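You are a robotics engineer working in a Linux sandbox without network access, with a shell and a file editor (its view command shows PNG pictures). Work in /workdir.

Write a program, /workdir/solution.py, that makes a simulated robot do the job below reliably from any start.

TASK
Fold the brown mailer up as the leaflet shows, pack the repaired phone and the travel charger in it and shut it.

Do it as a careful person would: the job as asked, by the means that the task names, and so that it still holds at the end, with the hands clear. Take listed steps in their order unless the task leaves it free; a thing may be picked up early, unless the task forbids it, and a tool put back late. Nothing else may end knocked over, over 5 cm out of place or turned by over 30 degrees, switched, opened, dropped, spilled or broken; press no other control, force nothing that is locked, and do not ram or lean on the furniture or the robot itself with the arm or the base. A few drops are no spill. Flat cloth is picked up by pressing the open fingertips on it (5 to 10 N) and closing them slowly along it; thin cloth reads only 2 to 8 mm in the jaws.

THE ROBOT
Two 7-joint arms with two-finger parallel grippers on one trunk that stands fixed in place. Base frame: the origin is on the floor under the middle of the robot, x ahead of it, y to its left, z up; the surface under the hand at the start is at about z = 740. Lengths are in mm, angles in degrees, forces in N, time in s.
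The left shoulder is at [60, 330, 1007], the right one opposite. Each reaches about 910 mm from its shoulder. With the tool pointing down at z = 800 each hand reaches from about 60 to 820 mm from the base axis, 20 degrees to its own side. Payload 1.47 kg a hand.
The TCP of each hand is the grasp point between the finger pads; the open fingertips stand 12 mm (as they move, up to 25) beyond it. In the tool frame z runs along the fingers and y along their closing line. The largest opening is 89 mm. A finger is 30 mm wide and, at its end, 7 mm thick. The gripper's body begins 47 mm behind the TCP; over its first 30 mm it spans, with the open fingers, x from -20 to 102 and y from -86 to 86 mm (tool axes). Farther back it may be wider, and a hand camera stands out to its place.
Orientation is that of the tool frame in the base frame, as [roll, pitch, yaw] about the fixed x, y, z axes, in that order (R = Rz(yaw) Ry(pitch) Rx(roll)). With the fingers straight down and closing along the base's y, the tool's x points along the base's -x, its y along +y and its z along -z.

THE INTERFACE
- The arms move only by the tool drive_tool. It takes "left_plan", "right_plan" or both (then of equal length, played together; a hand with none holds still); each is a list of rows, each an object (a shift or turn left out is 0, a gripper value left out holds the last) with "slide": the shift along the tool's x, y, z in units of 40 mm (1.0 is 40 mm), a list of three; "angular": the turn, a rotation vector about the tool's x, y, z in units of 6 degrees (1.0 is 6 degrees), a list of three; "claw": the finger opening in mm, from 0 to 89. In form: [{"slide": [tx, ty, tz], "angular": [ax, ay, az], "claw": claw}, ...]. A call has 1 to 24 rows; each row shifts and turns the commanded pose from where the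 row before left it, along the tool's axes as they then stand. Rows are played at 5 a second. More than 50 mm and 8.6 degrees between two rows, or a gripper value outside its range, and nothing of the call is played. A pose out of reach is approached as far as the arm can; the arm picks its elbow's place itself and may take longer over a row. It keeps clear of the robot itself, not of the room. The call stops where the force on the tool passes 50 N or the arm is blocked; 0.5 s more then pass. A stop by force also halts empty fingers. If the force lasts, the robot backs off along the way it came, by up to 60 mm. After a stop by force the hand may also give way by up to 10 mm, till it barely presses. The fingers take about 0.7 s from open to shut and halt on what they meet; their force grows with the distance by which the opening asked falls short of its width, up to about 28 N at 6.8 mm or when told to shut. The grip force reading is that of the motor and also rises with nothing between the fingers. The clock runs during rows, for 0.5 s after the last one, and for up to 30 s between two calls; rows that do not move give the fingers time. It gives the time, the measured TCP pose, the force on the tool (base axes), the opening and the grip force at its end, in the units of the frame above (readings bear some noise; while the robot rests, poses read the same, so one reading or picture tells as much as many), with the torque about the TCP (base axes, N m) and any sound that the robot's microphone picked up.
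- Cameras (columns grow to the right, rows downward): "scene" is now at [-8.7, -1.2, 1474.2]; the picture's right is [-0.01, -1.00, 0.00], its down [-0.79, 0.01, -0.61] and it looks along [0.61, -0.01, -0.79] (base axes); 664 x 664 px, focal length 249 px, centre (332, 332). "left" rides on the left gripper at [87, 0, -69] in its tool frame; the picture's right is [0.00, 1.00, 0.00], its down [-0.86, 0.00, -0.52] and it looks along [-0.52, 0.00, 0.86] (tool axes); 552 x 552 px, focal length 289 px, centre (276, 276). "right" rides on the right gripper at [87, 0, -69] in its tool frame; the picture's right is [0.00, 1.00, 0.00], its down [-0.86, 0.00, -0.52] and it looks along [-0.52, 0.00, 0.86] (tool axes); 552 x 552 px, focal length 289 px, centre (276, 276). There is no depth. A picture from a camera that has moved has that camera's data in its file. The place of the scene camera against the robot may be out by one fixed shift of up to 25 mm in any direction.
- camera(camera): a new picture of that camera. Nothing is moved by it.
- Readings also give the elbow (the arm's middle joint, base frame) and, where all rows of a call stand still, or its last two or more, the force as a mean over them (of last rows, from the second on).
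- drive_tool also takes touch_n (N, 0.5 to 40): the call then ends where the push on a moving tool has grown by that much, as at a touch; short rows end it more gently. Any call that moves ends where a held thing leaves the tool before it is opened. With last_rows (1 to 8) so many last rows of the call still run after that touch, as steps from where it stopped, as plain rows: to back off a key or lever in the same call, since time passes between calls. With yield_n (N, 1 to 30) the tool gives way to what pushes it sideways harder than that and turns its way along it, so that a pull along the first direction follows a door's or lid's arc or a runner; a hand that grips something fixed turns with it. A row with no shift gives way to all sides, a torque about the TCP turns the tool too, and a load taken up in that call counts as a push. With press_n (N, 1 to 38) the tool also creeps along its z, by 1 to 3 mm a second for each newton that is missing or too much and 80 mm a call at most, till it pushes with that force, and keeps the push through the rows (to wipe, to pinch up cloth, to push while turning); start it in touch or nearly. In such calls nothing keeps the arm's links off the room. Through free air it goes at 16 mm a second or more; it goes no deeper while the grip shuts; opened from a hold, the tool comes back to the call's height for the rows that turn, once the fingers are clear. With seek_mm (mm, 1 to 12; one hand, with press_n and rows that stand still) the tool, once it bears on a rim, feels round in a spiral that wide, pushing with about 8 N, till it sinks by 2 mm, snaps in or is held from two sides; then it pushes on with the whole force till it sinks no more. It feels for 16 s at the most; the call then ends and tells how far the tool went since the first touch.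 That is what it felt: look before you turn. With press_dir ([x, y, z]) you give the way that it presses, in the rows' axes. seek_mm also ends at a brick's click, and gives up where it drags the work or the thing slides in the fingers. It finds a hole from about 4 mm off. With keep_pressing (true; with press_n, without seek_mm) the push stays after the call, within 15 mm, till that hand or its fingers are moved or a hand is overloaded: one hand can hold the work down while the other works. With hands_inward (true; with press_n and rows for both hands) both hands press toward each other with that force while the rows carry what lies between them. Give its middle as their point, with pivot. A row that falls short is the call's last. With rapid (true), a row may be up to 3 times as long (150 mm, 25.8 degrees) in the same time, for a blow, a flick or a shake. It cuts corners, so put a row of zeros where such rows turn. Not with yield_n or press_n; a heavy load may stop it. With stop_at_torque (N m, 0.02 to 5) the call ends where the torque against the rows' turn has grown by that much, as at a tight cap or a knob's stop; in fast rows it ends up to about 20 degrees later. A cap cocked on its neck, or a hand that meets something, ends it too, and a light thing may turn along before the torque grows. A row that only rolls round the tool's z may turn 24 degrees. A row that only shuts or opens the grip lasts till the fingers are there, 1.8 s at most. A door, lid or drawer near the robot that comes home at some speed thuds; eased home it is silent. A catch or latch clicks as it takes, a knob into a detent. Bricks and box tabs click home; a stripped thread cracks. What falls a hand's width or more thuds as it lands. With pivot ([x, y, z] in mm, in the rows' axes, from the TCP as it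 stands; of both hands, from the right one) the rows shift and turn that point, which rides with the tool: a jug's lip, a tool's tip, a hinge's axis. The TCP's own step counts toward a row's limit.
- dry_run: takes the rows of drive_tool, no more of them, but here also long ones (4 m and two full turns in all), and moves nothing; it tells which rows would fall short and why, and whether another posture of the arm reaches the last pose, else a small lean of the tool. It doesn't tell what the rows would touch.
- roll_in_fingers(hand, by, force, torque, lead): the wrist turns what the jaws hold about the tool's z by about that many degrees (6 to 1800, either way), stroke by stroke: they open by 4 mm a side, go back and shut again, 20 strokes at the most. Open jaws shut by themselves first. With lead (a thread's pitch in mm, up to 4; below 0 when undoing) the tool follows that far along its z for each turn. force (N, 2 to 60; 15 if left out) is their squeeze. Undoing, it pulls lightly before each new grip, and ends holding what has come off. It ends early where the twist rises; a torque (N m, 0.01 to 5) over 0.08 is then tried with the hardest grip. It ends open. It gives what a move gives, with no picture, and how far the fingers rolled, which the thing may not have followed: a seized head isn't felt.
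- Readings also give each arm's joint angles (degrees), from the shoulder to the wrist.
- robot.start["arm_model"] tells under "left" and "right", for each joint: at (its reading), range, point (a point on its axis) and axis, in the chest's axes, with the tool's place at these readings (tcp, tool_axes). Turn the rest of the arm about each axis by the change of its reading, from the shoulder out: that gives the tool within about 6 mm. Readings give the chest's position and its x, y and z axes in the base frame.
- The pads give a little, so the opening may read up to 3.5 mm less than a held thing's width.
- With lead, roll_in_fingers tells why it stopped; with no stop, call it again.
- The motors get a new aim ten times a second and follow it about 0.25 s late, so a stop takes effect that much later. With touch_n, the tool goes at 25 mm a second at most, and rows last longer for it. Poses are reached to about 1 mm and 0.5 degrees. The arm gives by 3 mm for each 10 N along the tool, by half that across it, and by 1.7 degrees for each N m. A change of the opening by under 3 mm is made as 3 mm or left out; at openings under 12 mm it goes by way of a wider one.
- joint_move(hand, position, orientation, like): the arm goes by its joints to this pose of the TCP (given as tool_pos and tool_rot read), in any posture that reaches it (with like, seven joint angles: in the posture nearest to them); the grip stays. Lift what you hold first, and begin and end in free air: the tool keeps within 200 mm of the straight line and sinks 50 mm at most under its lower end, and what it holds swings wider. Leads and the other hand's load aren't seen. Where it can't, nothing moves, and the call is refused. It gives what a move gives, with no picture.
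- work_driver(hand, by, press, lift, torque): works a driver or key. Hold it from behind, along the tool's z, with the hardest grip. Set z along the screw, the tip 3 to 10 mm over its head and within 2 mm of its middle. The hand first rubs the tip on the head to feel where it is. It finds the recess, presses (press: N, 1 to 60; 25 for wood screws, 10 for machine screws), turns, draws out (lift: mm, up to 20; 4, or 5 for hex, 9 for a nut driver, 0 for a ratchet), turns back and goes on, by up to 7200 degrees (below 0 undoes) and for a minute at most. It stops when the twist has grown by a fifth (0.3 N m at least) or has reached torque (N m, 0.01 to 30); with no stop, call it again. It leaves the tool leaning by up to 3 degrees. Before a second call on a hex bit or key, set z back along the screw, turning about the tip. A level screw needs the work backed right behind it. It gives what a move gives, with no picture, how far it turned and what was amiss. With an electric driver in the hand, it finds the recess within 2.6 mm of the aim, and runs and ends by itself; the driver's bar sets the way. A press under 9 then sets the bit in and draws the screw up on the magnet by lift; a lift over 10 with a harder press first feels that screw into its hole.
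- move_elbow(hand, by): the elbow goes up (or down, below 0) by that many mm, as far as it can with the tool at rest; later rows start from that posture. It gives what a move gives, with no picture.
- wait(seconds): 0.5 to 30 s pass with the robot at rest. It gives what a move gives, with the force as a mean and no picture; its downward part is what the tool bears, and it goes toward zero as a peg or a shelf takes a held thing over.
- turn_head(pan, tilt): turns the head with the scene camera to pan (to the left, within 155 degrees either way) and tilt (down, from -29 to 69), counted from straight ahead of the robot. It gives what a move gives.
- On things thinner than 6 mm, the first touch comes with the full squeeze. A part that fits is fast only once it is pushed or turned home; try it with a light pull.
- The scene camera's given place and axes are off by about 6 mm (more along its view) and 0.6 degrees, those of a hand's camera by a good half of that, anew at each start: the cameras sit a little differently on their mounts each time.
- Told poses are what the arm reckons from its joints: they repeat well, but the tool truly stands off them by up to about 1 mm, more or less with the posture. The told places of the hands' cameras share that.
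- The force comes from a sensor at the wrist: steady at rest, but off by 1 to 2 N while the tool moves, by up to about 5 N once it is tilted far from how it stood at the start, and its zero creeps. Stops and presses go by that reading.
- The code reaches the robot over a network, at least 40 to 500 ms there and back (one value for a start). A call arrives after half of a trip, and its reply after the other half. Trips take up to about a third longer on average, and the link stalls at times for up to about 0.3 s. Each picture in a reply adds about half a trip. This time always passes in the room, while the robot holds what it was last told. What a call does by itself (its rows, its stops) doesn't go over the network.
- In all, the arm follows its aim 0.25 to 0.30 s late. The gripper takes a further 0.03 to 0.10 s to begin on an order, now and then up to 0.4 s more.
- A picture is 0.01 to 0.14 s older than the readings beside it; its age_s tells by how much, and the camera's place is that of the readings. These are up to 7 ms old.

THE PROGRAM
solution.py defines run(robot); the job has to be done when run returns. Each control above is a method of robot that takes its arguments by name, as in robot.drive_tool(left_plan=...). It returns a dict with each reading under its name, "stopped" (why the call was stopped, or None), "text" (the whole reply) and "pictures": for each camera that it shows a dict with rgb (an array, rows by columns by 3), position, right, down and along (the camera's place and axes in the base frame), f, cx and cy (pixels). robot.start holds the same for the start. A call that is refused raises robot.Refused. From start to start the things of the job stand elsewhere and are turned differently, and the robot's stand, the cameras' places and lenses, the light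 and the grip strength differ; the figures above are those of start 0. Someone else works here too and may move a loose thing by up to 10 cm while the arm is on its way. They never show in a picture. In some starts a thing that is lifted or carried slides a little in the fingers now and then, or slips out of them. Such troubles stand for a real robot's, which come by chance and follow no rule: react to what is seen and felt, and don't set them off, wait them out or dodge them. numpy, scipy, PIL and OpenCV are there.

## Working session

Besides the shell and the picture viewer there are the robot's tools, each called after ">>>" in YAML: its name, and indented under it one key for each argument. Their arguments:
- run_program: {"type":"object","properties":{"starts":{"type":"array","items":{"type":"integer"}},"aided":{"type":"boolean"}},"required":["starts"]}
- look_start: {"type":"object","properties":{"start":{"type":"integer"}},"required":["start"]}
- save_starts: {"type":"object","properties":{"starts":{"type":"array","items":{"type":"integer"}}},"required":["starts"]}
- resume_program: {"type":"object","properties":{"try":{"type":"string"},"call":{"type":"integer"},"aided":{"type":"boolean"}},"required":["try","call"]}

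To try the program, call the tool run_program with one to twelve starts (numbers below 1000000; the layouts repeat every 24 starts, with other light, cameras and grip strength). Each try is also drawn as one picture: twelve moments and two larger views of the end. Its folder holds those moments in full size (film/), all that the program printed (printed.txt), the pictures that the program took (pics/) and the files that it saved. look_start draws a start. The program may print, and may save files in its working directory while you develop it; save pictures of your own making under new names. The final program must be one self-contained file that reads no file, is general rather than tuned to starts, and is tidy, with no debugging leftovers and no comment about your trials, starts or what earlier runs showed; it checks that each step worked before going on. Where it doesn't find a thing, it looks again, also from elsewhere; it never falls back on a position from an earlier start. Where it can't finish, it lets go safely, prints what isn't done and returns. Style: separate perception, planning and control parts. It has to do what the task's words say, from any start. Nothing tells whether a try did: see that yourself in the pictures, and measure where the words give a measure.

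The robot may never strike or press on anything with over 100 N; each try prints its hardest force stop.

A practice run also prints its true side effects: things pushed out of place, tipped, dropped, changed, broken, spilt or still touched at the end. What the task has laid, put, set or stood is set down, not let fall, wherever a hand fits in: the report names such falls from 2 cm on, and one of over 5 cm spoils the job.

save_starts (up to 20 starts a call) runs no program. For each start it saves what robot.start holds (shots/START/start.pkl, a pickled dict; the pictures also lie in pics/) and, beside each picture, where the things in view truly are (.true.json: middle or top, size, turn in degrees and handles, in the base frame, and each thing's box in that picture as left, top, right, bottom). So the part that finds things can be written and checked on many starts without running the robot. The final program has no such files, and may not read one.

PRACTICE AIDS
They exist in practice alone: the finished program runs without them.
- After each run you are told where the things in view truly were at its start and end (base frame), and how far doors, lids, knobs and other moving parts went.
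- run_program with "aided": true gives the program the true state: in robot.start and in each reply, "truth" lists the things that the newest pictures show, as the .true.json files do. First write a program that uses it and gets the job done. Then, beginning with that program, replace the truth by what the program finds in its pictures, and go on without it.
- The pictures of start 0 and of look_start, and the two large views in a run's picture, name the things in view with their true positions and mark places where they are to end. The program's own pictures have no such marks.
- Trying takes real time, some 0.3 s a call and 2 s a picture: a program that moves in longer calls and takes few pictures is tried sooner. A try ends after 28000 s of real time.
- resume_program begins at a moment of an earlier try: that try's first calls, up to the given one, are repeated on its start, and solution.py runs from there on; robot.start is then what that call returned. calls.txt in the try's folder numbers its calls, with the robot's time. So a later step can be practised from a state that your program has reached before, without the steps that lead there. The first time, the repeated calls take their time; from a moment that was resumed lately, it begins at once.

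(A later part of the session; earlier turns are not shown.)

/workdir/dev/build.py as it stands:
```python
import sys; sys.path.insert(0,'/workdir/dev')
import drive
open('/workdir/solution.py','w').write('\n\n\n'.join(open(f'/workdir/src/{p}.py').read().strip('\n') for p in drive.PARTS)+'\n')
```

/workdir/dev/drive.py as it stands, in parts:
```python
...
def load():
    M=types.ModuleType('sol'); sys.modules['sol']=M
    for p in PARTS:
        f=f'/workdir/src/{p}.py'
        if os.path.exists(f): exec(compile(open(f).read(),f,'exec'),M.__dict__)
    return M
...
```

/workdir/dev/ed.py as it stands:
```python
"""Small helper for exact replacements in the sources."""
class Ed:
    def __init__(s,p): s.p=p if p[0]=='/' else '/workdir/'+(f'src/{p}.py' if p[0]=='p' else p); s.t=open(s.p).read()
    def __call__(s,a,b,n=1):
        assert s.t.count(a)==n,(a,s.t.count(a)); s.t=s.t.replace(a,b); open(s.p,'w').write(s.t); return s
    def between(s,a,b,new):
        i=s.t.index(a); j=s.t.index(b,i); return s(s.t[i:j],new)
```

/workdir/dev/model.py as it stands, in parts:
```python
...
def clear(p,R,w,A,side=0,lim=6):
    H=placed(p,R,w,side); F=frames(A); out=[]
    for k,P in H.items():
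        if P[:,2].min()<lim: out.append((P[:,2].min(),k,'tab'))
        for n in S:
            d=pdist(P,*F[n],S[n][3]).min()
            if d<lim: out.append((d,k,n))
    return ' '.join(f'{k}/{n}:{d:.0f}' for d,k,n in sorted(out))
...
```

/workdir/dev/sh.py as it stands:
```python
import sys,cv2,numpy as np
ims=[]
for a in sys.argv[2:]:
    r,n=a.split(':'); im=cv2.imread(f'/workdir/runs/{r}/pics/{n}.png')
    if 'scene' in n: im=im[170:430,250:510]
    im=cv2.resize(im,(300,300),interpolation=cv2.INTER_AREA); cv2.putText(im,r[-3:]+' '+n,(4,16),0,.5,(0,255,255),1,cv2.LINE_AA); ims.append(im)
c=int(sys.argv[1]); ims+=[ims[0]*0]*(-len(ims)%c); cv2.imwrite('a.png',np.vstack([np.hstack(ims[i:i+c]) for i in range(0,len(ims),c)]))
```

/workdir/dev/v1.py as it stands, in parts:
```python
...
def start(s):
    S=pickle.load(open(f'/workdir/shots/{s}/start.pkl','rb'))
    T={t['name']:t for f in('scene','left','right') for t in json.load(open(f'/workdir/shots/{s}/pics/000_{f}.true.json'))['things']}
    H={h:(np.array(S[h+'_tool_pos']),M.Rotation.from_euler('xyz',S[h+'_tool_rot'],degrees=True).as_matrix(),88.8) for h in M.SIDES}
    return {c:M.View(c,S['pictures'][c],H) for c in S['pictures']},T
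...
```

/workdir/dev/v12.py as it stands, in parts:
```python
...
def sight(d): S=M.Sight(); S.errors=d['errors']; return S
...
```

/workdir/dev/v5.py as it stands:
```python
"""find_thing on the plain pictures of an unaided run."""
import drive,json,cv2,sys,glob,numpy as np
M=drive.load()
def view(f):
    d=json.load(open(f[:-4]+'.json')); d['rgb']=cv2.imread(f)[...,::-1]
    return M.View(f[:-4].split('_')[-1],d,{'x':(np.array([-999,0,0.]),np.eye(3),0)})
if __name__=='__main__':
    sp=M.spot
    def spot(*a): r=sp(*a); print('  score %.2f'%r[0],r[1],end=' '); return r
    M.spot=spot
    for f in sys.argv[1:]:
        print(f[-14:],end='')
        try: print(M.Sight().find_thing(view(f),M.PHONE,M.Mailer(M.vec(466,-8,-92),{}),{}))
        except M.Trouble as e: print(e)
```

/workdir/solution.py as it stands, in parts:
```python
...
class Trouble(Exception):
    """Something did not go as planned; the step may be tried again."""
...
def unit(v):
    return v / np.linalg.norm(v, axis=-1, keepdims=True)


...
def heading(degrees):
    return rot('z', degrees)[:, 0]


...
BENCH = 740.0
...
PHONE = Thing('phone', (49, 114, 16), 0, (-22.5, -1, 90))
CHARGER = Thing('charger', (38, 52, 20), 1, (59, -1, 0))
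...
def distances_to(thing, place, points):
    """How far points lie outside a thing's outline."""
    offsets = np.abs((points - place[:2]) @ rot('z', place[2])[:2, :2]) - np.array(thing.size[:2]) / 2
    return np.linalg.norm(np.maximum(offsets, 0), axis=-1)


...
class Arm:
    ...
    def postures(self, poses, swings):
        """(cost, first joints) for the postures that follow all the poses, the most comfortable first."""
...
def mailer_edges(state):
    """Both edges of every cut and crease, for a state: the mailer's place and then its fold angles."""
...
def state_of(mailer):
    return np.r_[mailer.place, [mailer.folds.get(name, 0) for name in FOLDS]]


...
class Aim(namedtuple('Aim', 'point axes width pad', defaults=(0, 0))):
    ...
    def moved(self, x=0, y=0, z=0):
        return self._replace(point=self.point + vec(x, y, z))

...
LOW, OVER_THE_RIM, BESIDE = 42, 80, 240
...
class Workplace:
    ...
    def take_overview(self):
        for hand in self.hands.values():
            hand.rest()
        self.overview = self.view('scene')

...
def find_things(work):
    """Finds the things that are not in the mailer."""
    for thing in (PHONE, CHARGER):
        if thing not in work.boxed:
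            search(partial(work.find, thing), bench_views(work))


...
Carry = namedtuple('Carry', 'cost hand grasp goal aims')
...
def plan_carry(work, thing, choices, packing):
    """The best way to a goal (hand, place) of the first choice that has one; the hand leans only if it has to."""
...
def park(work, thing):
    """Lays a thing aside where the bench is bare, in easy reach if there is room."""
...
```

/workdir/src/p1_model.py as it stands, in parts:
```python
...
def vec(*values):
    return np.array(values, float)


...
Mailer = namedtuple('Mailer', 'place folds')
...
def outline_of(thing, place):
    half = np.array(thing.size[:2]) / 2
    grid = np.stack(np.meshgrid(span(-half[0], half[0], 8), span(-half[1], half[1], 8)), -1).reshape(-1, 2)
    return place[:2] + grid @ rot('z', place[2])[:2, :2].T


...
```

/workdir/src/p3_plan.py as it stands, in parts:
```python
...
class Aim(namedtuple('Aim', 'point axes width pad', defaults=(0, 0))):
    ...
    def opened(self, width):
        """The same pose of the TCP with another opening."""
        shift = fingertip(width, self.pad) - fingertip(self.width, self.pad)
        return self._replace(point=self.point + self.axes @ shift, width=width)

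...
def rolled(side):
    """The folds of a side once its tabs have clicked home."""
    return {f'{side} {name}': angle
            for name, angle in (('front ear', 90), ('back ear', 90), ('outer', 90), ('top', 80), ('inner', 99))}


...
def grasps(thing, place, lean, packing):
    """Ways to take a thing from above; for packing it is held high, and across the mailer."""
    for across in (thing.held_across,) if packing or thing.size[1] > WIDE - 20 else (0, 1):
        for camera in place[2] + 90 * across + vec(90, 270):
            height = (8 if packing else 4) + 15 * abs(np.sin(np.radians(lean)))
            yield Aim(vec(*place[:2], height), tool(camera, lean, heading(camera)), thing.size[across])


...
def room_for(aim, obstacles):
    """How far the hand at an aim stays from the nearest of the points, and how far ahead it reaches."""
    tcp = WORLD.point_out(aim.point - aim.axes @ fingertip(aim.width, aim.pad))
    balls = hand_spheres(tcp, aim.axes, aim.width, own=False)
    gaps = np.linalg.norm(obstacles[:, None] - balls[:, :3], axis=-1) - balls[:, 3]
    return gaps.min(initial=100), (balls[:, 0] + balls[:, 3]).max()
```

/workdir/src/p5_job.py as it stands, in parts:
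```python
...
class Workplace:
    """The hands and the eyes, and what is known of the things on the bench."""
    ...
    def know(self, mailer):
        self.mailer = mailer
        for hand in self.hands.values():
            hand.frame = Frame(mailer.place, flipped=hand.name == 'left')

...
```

```bash
cd /workdir; cmp solution.py keep/v5.py && echo same; ls runs/085_start966/pics/*.png | sed 's/.*\///;s/.png//' | sort -n | sed -n '38,70p' | tr '\n' ' '; echo; sed -n '668,740p' runs/085_start966/calls.txt | tr '\n' ';'
```

```text
same
574_left 599_left 617_left 636_left 659_right 678_right 682_right 703_right 711_scene 717_right 719_right 731_right 736_scene 740_right 742_right 749_right 754_scene 758_right 760_right 768_right 773_scene 777_right 779_right 786_right 791_scene 795_right 797_right 805_right 810_scene 814_right 816_right 823_right 828_scene 
668 1507.1 s joint_move;669 1509.4 s joint_move;670 1511.3 s drive_tool;671 1511.6 s camera;672 1514.3 s drive_tool;673 1522.3 s joint_move;674 1524.5 s joint_move;675 1526.6 s joint_move;676 1527.0 s camera;677 1530.4 s joint_move;678 1532.3 s joint_move;679 1535.0 s joint_move;680 1535.3 s camera;681 1537.2 s drive_tool;682 1537.6 s camera;683 1540.6 s drive_tool;684 1542.8 s drive_tool;685 1544.1 s drive_tool;686 1545.6 s joint_move;687 1547.1 s joint_move;688 1549.0 s drive_tool;689 1549.3 s camera;690 1552.0 s drive_tool;691 1560.6 s joint_move;692 1562.8 s joint_move;693 1564.9 s joint_move;694 1565.2 s camera;695 1568.2 s joint_move;696 1569.8 s joint_move;697 1571.5 s joint_move;698 1571.8 s camera;699 1573.7 s drive_tool;700 1574.0 s camera;701 1577.0 s drive_tool;702 1579.5 s drive_tool;703 1580.8 s drive_tool;704 1584.1 s joint_move;705 1586.6 s joint_move;706 1589.1 s joint_move;707 1591.0 s drive_tool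;708 1591.3 s camera;709 1594.0 s drive_tool;710 1602.5 s joint_move;711 1604.8 s joint_move;712 1607.1 s joint_move;713 1607.4 s camera;714 1611.5 s joint_move;715 1613.4 s joint_move;716 1615.3 s joint_move;717 1615.7 s camera;718 1617.6 s drive_tool;719 1618.0 s camera;720 1620.9 s drive_tool;721 1623.2 s drive_tool;722 1624.5 s drive_tool;723 1625.9 s joint_move;724 1627.4 s joint_move;725 1629.3 s drive_tool;726 1629.7 s camera;727 1632.3 s drive_tool;728 1640.5 s joint_move;729 1642.7 s joint_move;730 1644.8 s joint_move;731 1645.2 s camera;732 1648.8 s joint_move;733 1650.3 s joint_move;734 1651.9 s joint_move;735 1652.2 s camera;736 1654.1 s drive_tool;737 1654.5 s camera;738 1657.5 s drive_tool;739 1660.1 s drive_tool;740 1661.4 s drive_tool;
```

View /workdir/runs/085_start966/film.png

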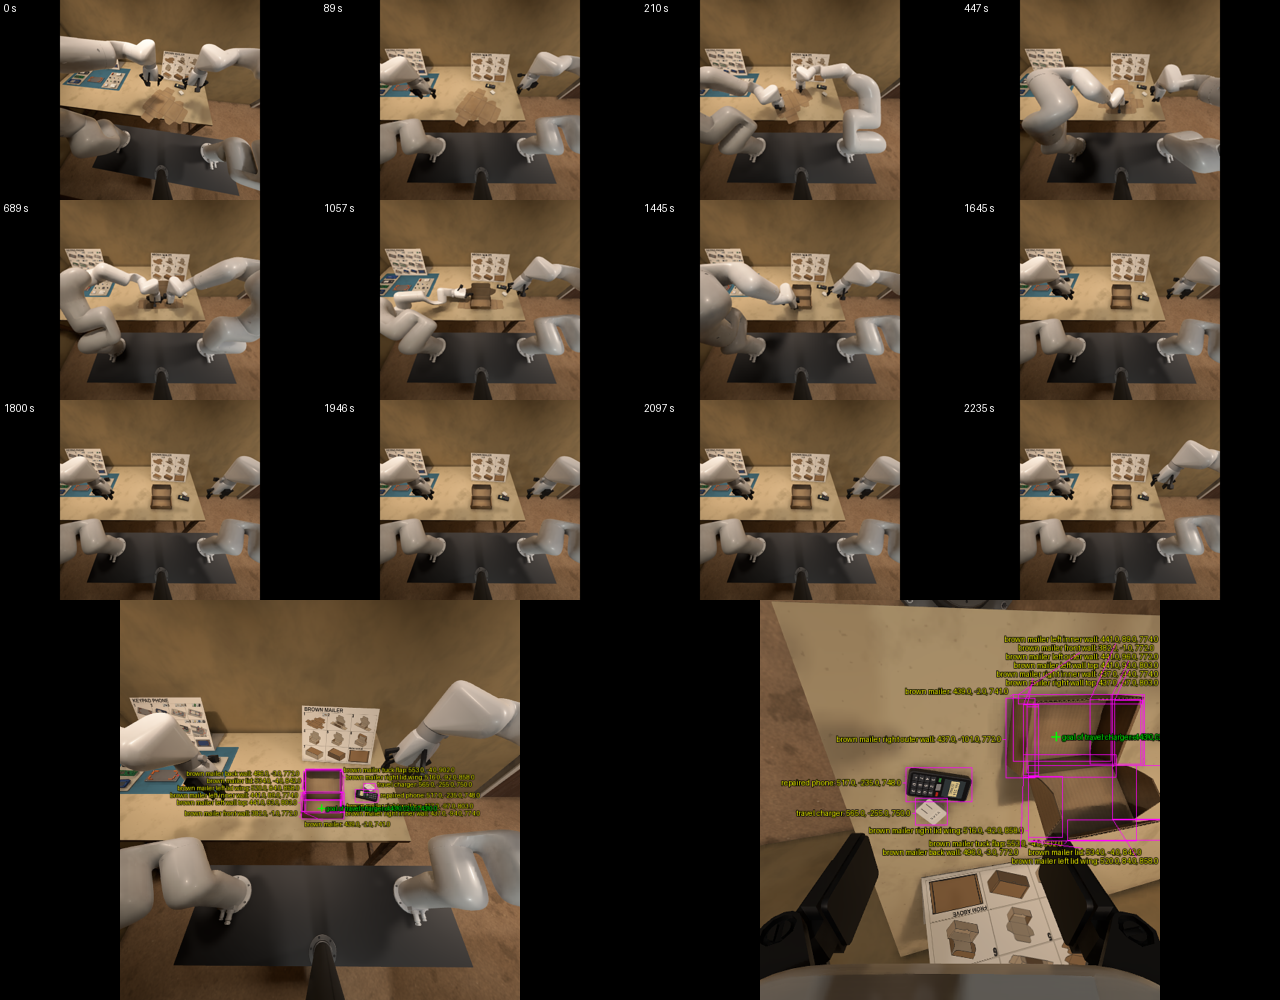

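```bash
cd /workdir/dev; A=085_start966; python sh.py 4 $A:711_scene $A:719_right $A:736_scene $A:731_right $A:740_right $A:742_right $A:758_right $A:760_right; cat > w10.py <<'E'
"""Room for the fingers at each grasp of the charger beside the dropped phone."""
import drive,pickle,numpy as np
M=drive.load()
class R: start=pickle.load(open('../shots/6/start.pkl','rb'))
def scene(phone,charger):
    w=M.Workplace(R); w.station=M.STATION
    w.know(M.Mailer(M.vec(439,-2,-91),{**M.TRAY,**M.rolled('left'),**M.rolled('right'),'lid':-43,'tuck':86,'left wing':87,'right wing':87}))
    w.things={M.PHONE:M.vec(*phone),M.CHARGER:M.vec(*charger)}; return w
if __name__=='__main__':
    w=scene((517,-235,-17),(565,-255,128))
    for t,o in((M.CHARGER,M.PHONE),(M.PHONE,M.CHARGER)):
        obs=np.insert(M.outline_of(o,w.things[o]),2,752,1)
        for g in M.grasps(t,w.things[t],0,False): print(t.name,'width',g.width,[round(M.room_for(g.opened(g.width+e),obs)[0],1) for e in(6,10,16,20)])
E
python w10.py
```

```text
charger width 38 [np.float64(-6.5), np.float64(-5.8), np.float64(-4.5), np.float64(-5.9)]
charger width 38 [np.float64(-6.5), np.float64(-5.8), np.float64(-4.5), np.float64(-5.9)]
charger width 52 [np.float64(-5.7), np.float64(-5.4), np.float64(-6.5), np.float64(-5.3)]
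charger width 52 [np.float64(-5.7), np.float64(-5.4), np.float64(-6.5), np.float64(-5.3)]
phone width 49 [np.float64(-5.8), np.float64(-7.6), np.float64(-8.1), np.float64(-6.4)]
phone width 49 [np.float64(-5.8), np.float64(-7.6), np.float64(-8.1), np.float64(-6.4)]
```

View /workdir/dev/a.png

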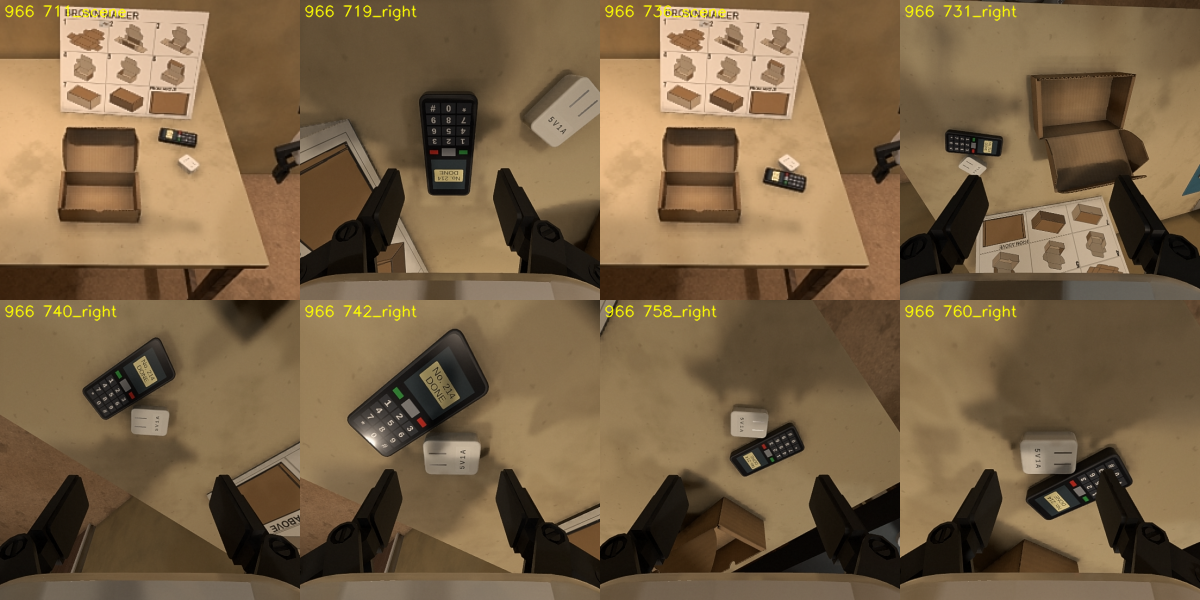

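```bash
cd /workdir/dev; cp -r ../src ../keep/src_v5; python - <<'E'
from ed import Ed
e=Ed('p3_plan')
e('''def carried(aim, place, goal):''','''def off_centre(thing, grasp):
    """The same grasp toward either end of the faces that it holds."""
    shift = unit(grasp.axes[:2, 0]) * min((sum(thing.size[:2]) - grasp.width) / 2 - 3, 36)
    return [grasp.moved(*shift), grasp.moved(*-shift)]


def carried(aim, place, goal):''')
e=Ed('p5_job')
e('''        self.raised, self.latched = set(), set()
''','''        self.raised, self.latched = set(), set()
        self.blocked = {PHONE: [], CHARGER: []}  # grasps at which the fingers did not get down
''')
e.between('def carries(work, thing, goals, lean, packing):','        for (hand, goal), turn in product(goals','''def risk_of(work, thing, obstacles, grasp):
    """What speaks against a grasp: little room, a long reach, a hold off the middle, or that it was blocked."""
    place = work.things[thing]
    room, ahead = room_for(grasp.opened(grasp.width + 16), obstacles)
    room = min(room, room_for(grasp.moved(z=LOW), obstacles)[0])
    failures = sum(np.linalg.norm(grasp.point - other.point) < 9 and abs(grasp.axes[:, 1] @ other.axes[:, 1]) > 0.9
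                   for other in work.blocked[thing])
    return (8 * max(0, 6 - room) + max(0, ahead - max(740, place[0] + 50))
            + 1.5 * np.linalg.norm(grasp.point[:2] - place[:2]) + 120 * failures)


def carries(work, thing, goals, lean, packing):
    """The ways to take a thing with that lean of the hand and to bring it to a goal, with their costs."""
    place, edges = work.things[thing], mailer_edges(state_of(work.mailer)).points
    obstacles = np.vstack([edges[edges[:, 2] > BENCH + 10]] + [
        np.insert(outline_of(other, at), 2, BENCH + 12, 1) for other, at in work.things.items() if other != thing])
    risk = partial(risk_of, work, thing, obstacles)
    for centred in grasps(thing, place, lean, packing):
        grasp = centred if packing else min(centred, *off_centre(thing, centred), key=risk)
''')
e('''                yield Carry(postures[0][0] + risk + 0.1 * np.linalg.norm(goal - place), hand, grasp, goal, aims)''',
  '''                yield Carry(postures[0][0] + risk(grasp) + 0.1 * np.linalg.norm(goal - place), hand, grasp, goal, aims)''')
e('''            raise Trouble(f'the fingers came down on the {thing.name}')
    return grasp
''','''            work.blocked[thing].append(grasp)
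            raise Trouble(f'the fingers did not get down around the {thing.name}')
    work.blocked[thing].clear()
    return grasp
''')
e('''    """Whether a thing on the bench is too far off to be taken upright, or the charger has no room for the fingers."""''',
  '''    """Whether a thing on the bench is too far off to be taken upright, or leaves no room for the fingers."""''')
e('''    crowded = thing is CHARGER and distances_to(thing, place, others).min() < 20
''','''    crowded = len(work.blocked[thing]) > 1 or (thing is CHARGER and distances_to(thing, place, others).min() < 20)
''')
e('''    work.take_overview()
    find_things(work)
    for thing in (CHARGER, PHONE):''','''    work.take_overview()
    try:
        find_things(work)
    except Trouble:
        if distances_to(PHONE, work.things[PHONE], work.things[CHARGER][:2]) > 15:
            raise
        return park(work, PHONE)  # it lies where the charger was
    for thing in (CHARGER, PHONE):''')
E
python build.py; awk 'length>120' ../solution.py; cat rs.sh; cat > w11.py <<'E'
"""The charger against the phone, in all attitudes: room at the grasp that the planner picks."""
from w10 import *
import sys
rng=np.random.default_rng(1); rooms=[]; import time; t0=time.time()
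def finger_gap(g,other,at):
    """True gap between the fingers' footprints (10 to 23 mm off the faces, 30 wide) and the other thing."""
    x,y=np.meshgrid(np.linspace(-15,15,11),np.r_[np.linspace(0,23,8)]+g.width/2)
    p=np.vstack([g.point[:2]+x.reshape(-1,1)*M.unit(g.axes[:2,0])+s*y.reshape(-1,1)*g.axes[:2,1] for s in(1,-1)])
    return M.distances_to(other,at,p).min()
def pick(w):
    w.sight.clutter=lambda v:np.zeros((0,2)); out=[]
    M.carry=lambda work,thing,choices,packing=False: out.append(M.plan_carry(work,thing,choices,packing))
    M.park(w,M.CHARGER); return out[0]
w=scene((517,-235,-17),(565,-255,128)); p=pick(w); print('966:',p.grasp.point,p.grasp.width,'gap',finger_gap(p.grasp,M.PHONE,w.things[M.PHONE]),'goal',p.goal)
while time.time()-t0<100:
    ph=M.vec(rng.uniform(440,640),rng.uniform(-300,-220),rng.uniform(0,360)); d=M.heading(rng.uniform(0,360))[:2]; yaw=rng.uniform(0,180); gap=rng.choice([0.1,0.1,5,12])
    r=next(r for r in np.arange(30,130,.5) if M.distances_to(M.PHONE,ph,M.outline_of(M.CHARGER,np.r_[ph[:2]+r*d,yaw])).min()>gap)
    ch=np.r_[ph[:2]+r*d,yaw]
    if ch[1]>-165: continue
    w=scene(ph,ch); p=pick(w); rooms.append((finger_gap(p.grasp,M.PHONE,ph),np.linalg.norm(p.grasp.point[:2]-ch[:2])))
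rooms=np.array(rooms); print(len(rooms),'cases; gaps',np.sort(rooms[:,0])[:12].round(1),'off centre in',(rooms[:,1]>1).sum())
E
OMP_NUM_THREADS=1 python w11.py
```

```text
#!/bin/bash
# writes a dev solution.py: rs.sh "<arguments of drive.run>"
cat > /workdir/solution.py <<EOT
import sys; sys.path.insert(0,'/workdir/dev')
import drive
def run(robot): drive.run(robot,$1)
EOT
966: [ 574.9 -267.6    4. ] 52 gap 0.0 goal [ 610. -255.  128.]
123 cases; gaps [0.1 1.8 1.9 2.1 2.9 3.  3.  3.2 3.3 3.3 3.5 3.6] off centre in 36
```

```bash
cd /workdir; ls; ls keep; wc -l src/*.py solution.py; diff keep/v5.py solution.py
```

```text
dev
keep
pics
runs
shots
solution.py
src
start0
p2_sight_v3.py
src_v4
src_v5
v1.py
v2.py
v3.py
v4.py
v5.py
   275 src/p1_model.py
   449 src/p2_sight.py
   321 src/p3_plan.py
   250 src/p4_control.py
   678 src/p5_job.py
  1977 solution.py
  3950 total
1011a1012,1017
> def off_centre(thing, grasp):
>     """The same grasp toward either end of the faces that it holds."""
>     shift = unit(grasp.axes[:2, 0]) * min((sum(thing.size[:2]) - grasp.width) / 2 - 3, 36)
>     return [grasp.moved(*shift), grasp.moved(*-shift)]
> 
> 
1318a1325
>         self.blocked = {PHONE: [], CHARGER: []}  # grasps at which the fingers did not get down
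1432a1440,1450
> def risk_of(work, thing, obstacles, grasp):
>     """What speaks against a grasp: little room, a long reach, a hold off the middle, or that it was blocked."""
>     place = work.things[thing]
>     room, ahead = room_for(grasp.opened(grasp.width + 16), obstacles)
>     room = min(room, room_for(grasp.moved(z=LOW), obstacles)[0])
>     failures = sum(np.linalg.norm(grasp.point - other.point) < 9 and abs(grasp.axes[:, 1] @ other.axes[:, 1]) > 0.9
>                    for other in work.blocked[thing])
>     return (8 * max(0, 6 - room) + max(0, ahead - max(740, place[0] + 50))
>             + 1.5 * np.linalg.norm(grasp.point[:2] - place[:2]) + 120 * failures)
> 
> 
1438,1441c1456,1458
<     for grasp in grasps(thing, place, lean, packing):
<         room, ahead = room_for(grasp.opened(grasp.width + 16), obstacles)
<         room = min(room, room_for(grasp.moved(z=LOW), obstacles)[0])
<         risk = 8 * max(0, 6 - room) + max(0, ahead - max(740, place[0] + 50))
---
>     risk = partial(risk_of, work, thing, obstacles)
>     for centred in grasps(thing, place, lean, packing):
>         grasp = centred if packing else min(centred, *off_centre(thing, centred), key=risk)
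1451c1468
<                 yield Carry(postures[0][0] + risk + 0.1 * np.linalg.norm(goal - place), hand, grasp, goal, aims)
---
>                 yield Carry(postures[0][0] + risk(grasp) + 0.1 * np.linalg.norm(goal - place), hand, grasp, goal, aims)
1487c1504,1506
<             raise Trouble(f'the fingers came down on the {thing.name}')
---
>             work.blocked[thing].append(grasp)
>             raise Trouble(f'the fingers did not get down around the {thing.name}')
>     work.blocked[thing].clear()
1820c1839
<     """Whether a thing on the bench is too far off to be taken upright, or the charger has no room for the fingers."""
---
>     """Whether a thing on the bench is too far off to be taken upright, or leaves no room for the fingers."""
1823c1842
<     crowded = thing is CHARGER and distances_to(thing, place, others).min() < 20
---
>     crowded = len(work.blocked[thing]) > 1 or (thing is CHARGER and distances_to(thing, place, others).min() < 20)
1832c1851,1856
<     find_things(work)
---
>     try:
>         find_things(work)
>     except Trouble:
>         if distances_to(PHONE, work.things[PHONE], work.things[CHARGER][:2]) > 15:
>             raise
>         return park(work, PHONE)  # it lies where the charger was
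```

```bash
cd /workdir; cat src/p3_plan.py
```

```text
# ======================================================================== planning
# Plans for the mailer are for the right hand, in the mailer's frame; the left hand takes them mirrored.

class Aim(namedtuple('Aim', 'point axes width pad', defaults=(0, 0))):
    """A pose of the hand, given by its fingertips: their middle (pad 0) or the edge of one pad (1 or -1)."""

    def moved(self, x=0, y=0, z=0):
        return self._replace(point=self.point + vec(x, y, z))

    def drawn_back(self, distance):
        return self._replace(point=self.point - self.axes[:, 2] * distance)

    def opened(self, width):
        """The same pose of the TCP with another opening."""
        shift = fingertip(width, self.pad) - fingertip(self.width, self.pad)
        return self._replace(point=self.point + self.axes @ shift, width=width)

    def turned(self, turn, pivot):
        return self._replace(point=pivot + turn @ (self.point - pivot), axes=turn @ self.axes)

    def aside(self, y=-10, z=160):
        """The same attitude at the place beside the mailer where the arm is free to change its posture."""
        return self._replace(point=vec(260, y, z))


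def fingertip(width, pad):
    return vec(0, pad * width / 2, finger_reach(width))


def tool(toward, lean, camera):
    """Axes of a hand that leans from upright toward an azimuth, with its camera on the given side."""
    z = -rot(heading(toward + 90), lean) @ UP
    camera = vec(*camera)
    x = unit(camera - z * (camera @ z))
    return np.stack([x, np.cross(z, x), z], 1)


OUTWARD, INWARD, FORWARD, REARWARD = (1, 0, 0), (-1, 0, 0), (0, -1, 0), (0, 1, 0)


def arc(hinge, radius, angle, outward):
    return vec(*hinge) + radius * (np.cos(np.radians(angle)) * vec(*outward) + np.sin(np.radians(angle)) * UP)


def against(folds, name, spot, axes, gap=0):
    """The aim at which the shut fingers just touch a panel's outer face, near a spot of the flat blank."""
    panel_axes, origin = panel_poses(folds)[name]
    point = origin + panel_axes @ vec(*spot, 0)
    fingers = (point + SHUT_FINGERS @ axes.T - origin) @ panel_axes
    depth = fingers[within(fingers, PANELS[name].outline), 2].max()
    return Aim(point - panel_axes[:, 2] * (depth + CARD / 2 + gap), axes)


WALLS_UP = {'front': 84, 'back': 84}
TRAY = {'front': 89, 'back': 89}
REST = Aim(vec(390, -90, 220), tool(0, 0, REARWARD), WIDE)
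LOOK_LOW = Aim(vec(120, -40, 190), tool(0, 15, FORWARD), WIDE)
LOOK_HIGH = Aim(vec(130, -10, 270), tool(0, 15, FORWARD), WIDE)
LOOK_WIDE = Aim(vec(200, -95, 300), tool(0, 25, FORWARD), WIDE)
LOOK_SIDE = Aim(vec(200, -50, 130), tool(0, 55, FORWARD), WIDE)
CALIBRATION = [Aim(vec(110, -50, 210), tool(0, 15, FORWARD), WIDE),
               Aim(vec(40, 20, 200), tool(0, 0, OUTWARD), WIDE),
               Aim(vec(60, 110, 200), tool(0, 10, heading(60)), WIDE)]
HOLD_BACK = Aim(vec(20, 90, CARD), tool(90, 24, REARWARD), WIDE)
HOLD_FRONT_OF_BASE = Aim(vec(20, -22, CARD), tool(-90, 15, FORWARD), WIDE)
HOLD_BACK_OF_BASE = Aim(vec(50, 12, CARD), tool(0, 0, FORWARD), WIDE)
HOLD_FLAP = Aim(vec(195, 0, CARD), tool(0, 20, OUTWARD), WIDE)
HOLD_BASE = Aim(vec(40, -3, CARD), tool(0, 20, OUTWARD))
HOLD_RIM = Aim(vec(88.5, -5, 70), tool(0, 85, FORWARD))
PINCH_FRONT = Aim(vec(40, -56.5, 28), tool(0, 15, OUTWARD))
PINCH_SIDE = Aim(vec(95, -10, 25), tool(0, 0, FORWARD))


def front_edge(x):
    """One open finger just outside the flat front wall's edge."""
    return Aim(vec(x, -117, 0), tool(-90, 6, OUTWARD), 50, 1)


def under_lid(angle):
    """Raising the back wall from under the far end of the lid."""
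    return Aim(arc((63, 56.5, CARD / 2), 188, angle, REARWARD),
               tool(4, ramp(angle, (5, 140), (60, 45)), (0, ramp(angle, (5, 50), (-0.3, 0)), 1)))


def on_front(angle):
    axes = rot('x', ramp(angle, (35, 70, 110), (12, 10, 0))) @ tool(0, 5, heading(8))
    return against({'front': angle}, 'front', (66, -105), axes)


def on_ear(wall, angle, gap=0):
    if wall == 'back':
        axes = tool(ramp(angle, (30, 130), (0, -20)), ramp(angle, (60, 140), (48, 35)),
                    (ramp(angle, (30, 130), (0.15, -0.15)), -1, 0))
    else:
        axes = tool(0, 30, (0.15, -1, 0))
    name = f'right {wall} ear'
    return against({**WALLS_UP, name: angle}, name, (133, 82 if wall == 'back' else -82), axes, gap)


BACK_CREASE = vec(70, 56.5, CARD / 2)


def on_lid_corner(back, lid):
    """Holding the lid's lower corner from the side, for these angles of the back wall and the lid."""
    return Aim(arc(BACK_CREASE, 82, back, REARWARD), rot('x', back + lid - 90) @ tool(0, 86, UP))


def under_flap(angle):
    axes = tool(0, ramp(angle, (20, 90), (48, 28)), FORWARD) @ rot('z', ramp(angle, (30, 80), (25, 0)))
    spot = ramp(angle, (25, 90), (208, 202)), ramp(angle, (15, 80), (-30, -10))
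    return against({'right outer': angle, 'right top': ramp(angle, (20, 90), (4, 10))}, 'right inner', spot, axes)


def rolling():
    """The inner finger takes the flap over and down into the tray, while the outer one backs the wall."""
    return [Aim(vec(x, -10, z), tool(0, lean, FORWARD), width, 1) for x, z, lean, width in (
        (88, 98, 26, 0), (76, 91, 24, 20), (66, 80, 22, 42), (62, 71, 20, 48), (61, 63, 18, 48), (60, 52, 10, 47),
        (60, 40, 3, 46), (61, 30, 0, 44))]


def rolling_again():
    """The outer finger pushes up a wall that has sprung open, while the inner one passes over its bent flap."""
    return [Aim(vec(x, -10, z), tool(0, lean, FORWARD), width, -1) for x, z, lean, width in (
        (210, 90, 48, 80), (185, 15, 48, 80), (152, 18, 48, 80), (141, 30, 48, 80), (128, 43, 44, 72),
        (112, 50, 32, 58))] + rolling()[3:]


def squeezing():
    """The fingers close on the rolled wall, down by its tabs."""
    return [Aim(vec(x, -10, z), tool(0, 0, FORWARD), width, 1) for x, z, width in (
        (66, 20, 36), (72, 12, 29), (77, 10, 24), (81, 10, 20), (85, 11, 16), (89, 12, 12), (91.5, 13, 8))]


def rolled(side):
    """The folds of a side once its tabs have clicked home."""
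    return {f'{side} {name}': angle
            for name, angle in (('front ear', 90), ('back ear', 90), ('outer', 90), ('top', 80), ('inner', 99))}


def sprung(side):
    """The folds of a side that was rolled in and let go before its tabs clicked."""
    return {f'{side} outer': 45, f'{side} top': 45, f'{side} inner': 72}


def on_wing(angle, gap=0):
    lid = ramp(angle, (0, 15, 70, 110, 150), (3, 9, 5, 1, -3))
    axes = tool(ramp(angle, (0, 150), (10, -10)), 70, FORWARD)
    return against({**TRAY, 'lid': lid, 'right wing': angle}, 'right wing', (128, 178), axes, gap)


LID_CREASE = vec(0, 57, 62.2)
LID_LENGTH = 109.8


def on_tuck(lid, tuck):
    """Holding the tuck flap by its faces; both angles are from upright, toward the front."""
    crease = LID_CREASE + rot('x', lid) @ UP * LID_LENGTH
    return Aim(crease + rot('x', tuck) @ vec(10, 0, 24), rot('x', tuck) @ tool(0, 12, INWARD))


def nudging():
    """The fingertips nudge the side wall to a known place, so that they can bear on its rim and miss the wing."""
    return [HOLD_RIM._replace(point=vec(x, -5, z)) for x, z in (
        (112, 110), (112, 54), (104, 54), (100, 54), *[(96.2, 54)] * 3, (102, 54), (102, 80))]


def shutting(lid):
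    """The rear finger brings the lid down, while the front one bends the tuck flap in behind the front wall."""
    along = ramp(lid, (-45, 0, 32, 42, 54), (92, 88, 95, 95, 74))
    lean = ramp(lid, (-45, 0, 32, 42, 54, 70, 90), (-15, -8, -4, 0, 12, 24, 20))
    axes = rot('x', lean) @ tool(0, 0, INWARD)
    end = LID_CREASE + rot('x', lid) @ vec(10, CARD / 2, LID_LENGTH)
    down = axes[:, 2] if lid < lean else -rot('x', lid) @ UP
    return Aim(end + down * (LID_LENGTH - along), axes, ramp(lid, (33, 42, 71, 77), (WIDE, 38, 38, 66)), 1)


# Plans for moving things about are in the base frame, with heights counted from the bench.

STATION = vec(450, 0, -90)
TURNING_SPOT = vec(25, 110)
MIDDLE = vec(0, 45, 0)
SLIDE_SPOTS = ((0, 0), (0, 90), (70, 0), (-70, 0), (0, -88))
TURN_SPOTS = (((190, 0), (-190, 0)), ((0, 205), (0, -88)), ((135, 0), (-190, 0)), ((190, 0), (-135, 0)))


def station_behind(edge):
    """Where the mailer is folded: between the arms, with room for a finger between it and the bench's edge."""
    return vec(np.clip(edge + 155, STATION[0], STATION[0] + 24), *STATION[1:])


def calibration_place(place):
    """A place near the blank, as near as both hands reach, for the views that calibrate the cameras."""
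    return place_around(np.clip(middle_of(place), (440, -200), (530, 200)), STATION[2])


def middle_of(place):
    return Frame(place).point_out(MIDDLE)[:2]


def place_around(middle, yaw):
    return vec(*(middle - (rot('z', yaw) @ MIDDLE)[:2]), yaw)


def between(place, goal, part):
    return place_around(middle_of(place) + (middle_of(goal) - middle_of(place)) * part,
                        place[2] + (goal[2] - place[2]) * part)


def next_place(place, station):
    """Where the blank goes next on its way to the station; a large turn is made where there is room for it."""
    turn = wrap(station[2] - place[2])
    spot, near = (station[:2] + TURNING_SPOT, 60) if abs(turn) > 30 else (middle_of(station), 150)
    return place_around(spot, place[2] + turn * (np.linalg.norm(middle_of(place) - spot) < near))


def dragging(place, goal, spot):
    """A fingertip presses on a spot of the blank and goes further than it, since the card lags behind."""
    return [Aim(Frame(between(place, goal, part)).point_out(vec(*spot, CARD - BENCH)), tool(0, 0, (1, 0, 0)))
            for part in np.linspace(-0.14, 1.14, 17)]


def drag_ways(place, station):
    """Strokes toward the station as aims for each hand, the best first. One hand slides the blank, two turn it."""
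    goal = next_place(place, station)
    turns = range(66, 0, -6) if goal[2] != place[2] else ()
    for turn, pair in product(turns, TURN_SPOTS):
        end = place_around(middle_of(goal), place[2] + np.clip(goal[2] - place[2], -turn, turn))
        for right, left in permutations([dragging(place, end, spot) for spot in pair]):
            if all(b.point[1] - a.point[1] > 160 and min(a.point[0], b.point[0]) > station[0] - 135
                   for a, b in zip(right, left)):
                yield {'right': right, 'left': left}
    for spot, name in product(SLIDE_SPOTS, sorted(SIDES, key=lambda side: SIDES[side] * place[1])):
        yield {name: dragging(place, place + vec(60, 0, 0) if turns else goal, spot)}


def in_reach(arm, aims):
    """Whether the arm gets to all of these aims on the bench with its hand upright."""
    return all(np.linalg.norm(aim.point[:2] - arm.shoulder[:2]) < 705 for aim in aims)


def route_cover(place, station):
    """Points that the blank passes over on its way to the station."""
    rim = np.vstack([np.linspace(a, b, 4) for panel in PANELS.values()
                     for a, b in zip(panel.outline, np.roll(panel.outline, -1, 0))])
    rim, places = np.c_[rim, np.zeros(len(rim))], [place]
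    for _ in range(3):
        places += [between(places[-1], next_place(places[-1], station), part) for part in np.linspace(0, 1, 16)]
    return np.vstack([Frame(place).point_out(rim)[:, :2] for place in places])


def room_taken(mailer, station):
    """Points that a thing laid aside keeps clear of: the blank's route, or the standing mailer and its lid."""
    if not mailer.folds:
        return route_cover(mailer.place, station)
    return Frame(mailer.place).point_out(bench_grid(span(-175, 175, 30), span(-90, 240, 30), 0)).reshape(-1, 3)[:, :2]


def parking_spots(thing, place, taken, arm, reach):
    """Places for a thing that lie clear of the taken points and within that reach, the nearest first."""
    spots = [vec(x, arm.outward * y, yaw)
             for x in span(340, 775, 15) for y in span(0, 390, 15) for yaw in (place[2], 90)]
    spots = [spot for spot in spots if 330 < np.linalg.norm(spot[:2] - arm.shoulder[:2]) < reach]
    spots.sort(key=lambda spot: np.linalg.norm(spot[:2] - place[:2]) + abs(spot[1])
               + 0.5 * abs(wrap(spot[2] - place[2], 180)))
    return (spot for spot in spots if distances_to(thing, spot, taken).min() > 38)


def seat_in(mailer, thing, side):
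    """Where a thing belongs in the mailer, with the charger toward that side."""
    x, y, yaw = thing.seat
    return vec(*Frame(mailer.place).point_out(vec(x * side, y, 0))[:2], mailer.place[2] + yaw)


def in_tray(mailer, place):
    return within(Frame(mailer.place).point_in(vec(*place[:2], BENCH)), PANELS['base'].outline)


def grasps(thing, place, lean, packing):
    """Ways to take a thing from above; for packing it is held high, and across the mailer."""
    for across in (thing.held_across,) if packing or thing.size[1] > WIDE - 20 else (0, 1):
        for camera in place[2] + 90 * across + vec(90, 270):
            height = (8 if packing else 4) + 15 * abs(np.sin(np.radians(lean)))
            yield Aim(vec(*place[:2], height), tool(camera, lean, heading(camera)), thing.size[across])


def off_centre(thing, grasp):
    """The same grasp toward either end of the faces that it holds."""
    shift = unit(grasp.axes[:2, 0]) * min((sum(thing.size[:2]) - grasp.width) / 2 - 3, 36)
    return [grasp.moved(*shift), grasp.moved(*-shift)]


def carried(aim, place, goal):
    """The aim that goes with a held thing from one place to another."""
    return aim.turned(rot('z', goal[2] - place[2]), vec(*place[:2], 0)).moved(*(goal[:2] - place[:2]))


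LOW, OVER_THE_RIM, BESIDE = 42, 80, 240


def carry_way(place, goal, mailer):
    """Places and heights that end above the goal. They lead round a standing lid, and in over a side wall."""
    def straight(first, last, height):
        return [(first + (last - first) * part, height) for part in (0, 0.33, 0.67, 1)]

    if not mailer.folds or in_tray(mailer, place):
        return straight(place, goal, OVER_THE_RIM if mailer.folds else LOW)
    frame = Frame(mailer.place)
    x, y, _ = frame.point_in(vec(*place[:2], BENCH))
    clear = vec(*frame.point_out(vec(np.sign(x) * max(abs(x), BESIDE), y, 0))[:2], place[2])
    if not in_tray(mailer, goal):
        return [(place, LOW), *straight(clear, goal, LOW)]
    beside = vec(*frame.point_out(vec(np.sign(x) * BESIDE, -5, 0))[:2], goal[2])
    return [(place, LOW), *straight(clear, beside, LOW), (beside, OVER_THE_RIM), (goal, OVER_THE_RIM)]


def room_for(aim, obstacles):
    """How far the hand at an aim stays from the nearest of the points, and how far ahead it reaches."""
    tcp = WORLD.point_out(aim.point - aim.axes @ fingertip(aim.width, aim.pad))
    balls = hand_spheres(tcp, aim.axes, aim.width, own=False)
    gaps = np.linalg.norm(obstacles[:, None] - balls[:, :3], axis=-1) - balls[:, 3]
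    return gaps.min(initial=100), (balls[:, 0] + balls[:, 3]).max()
```

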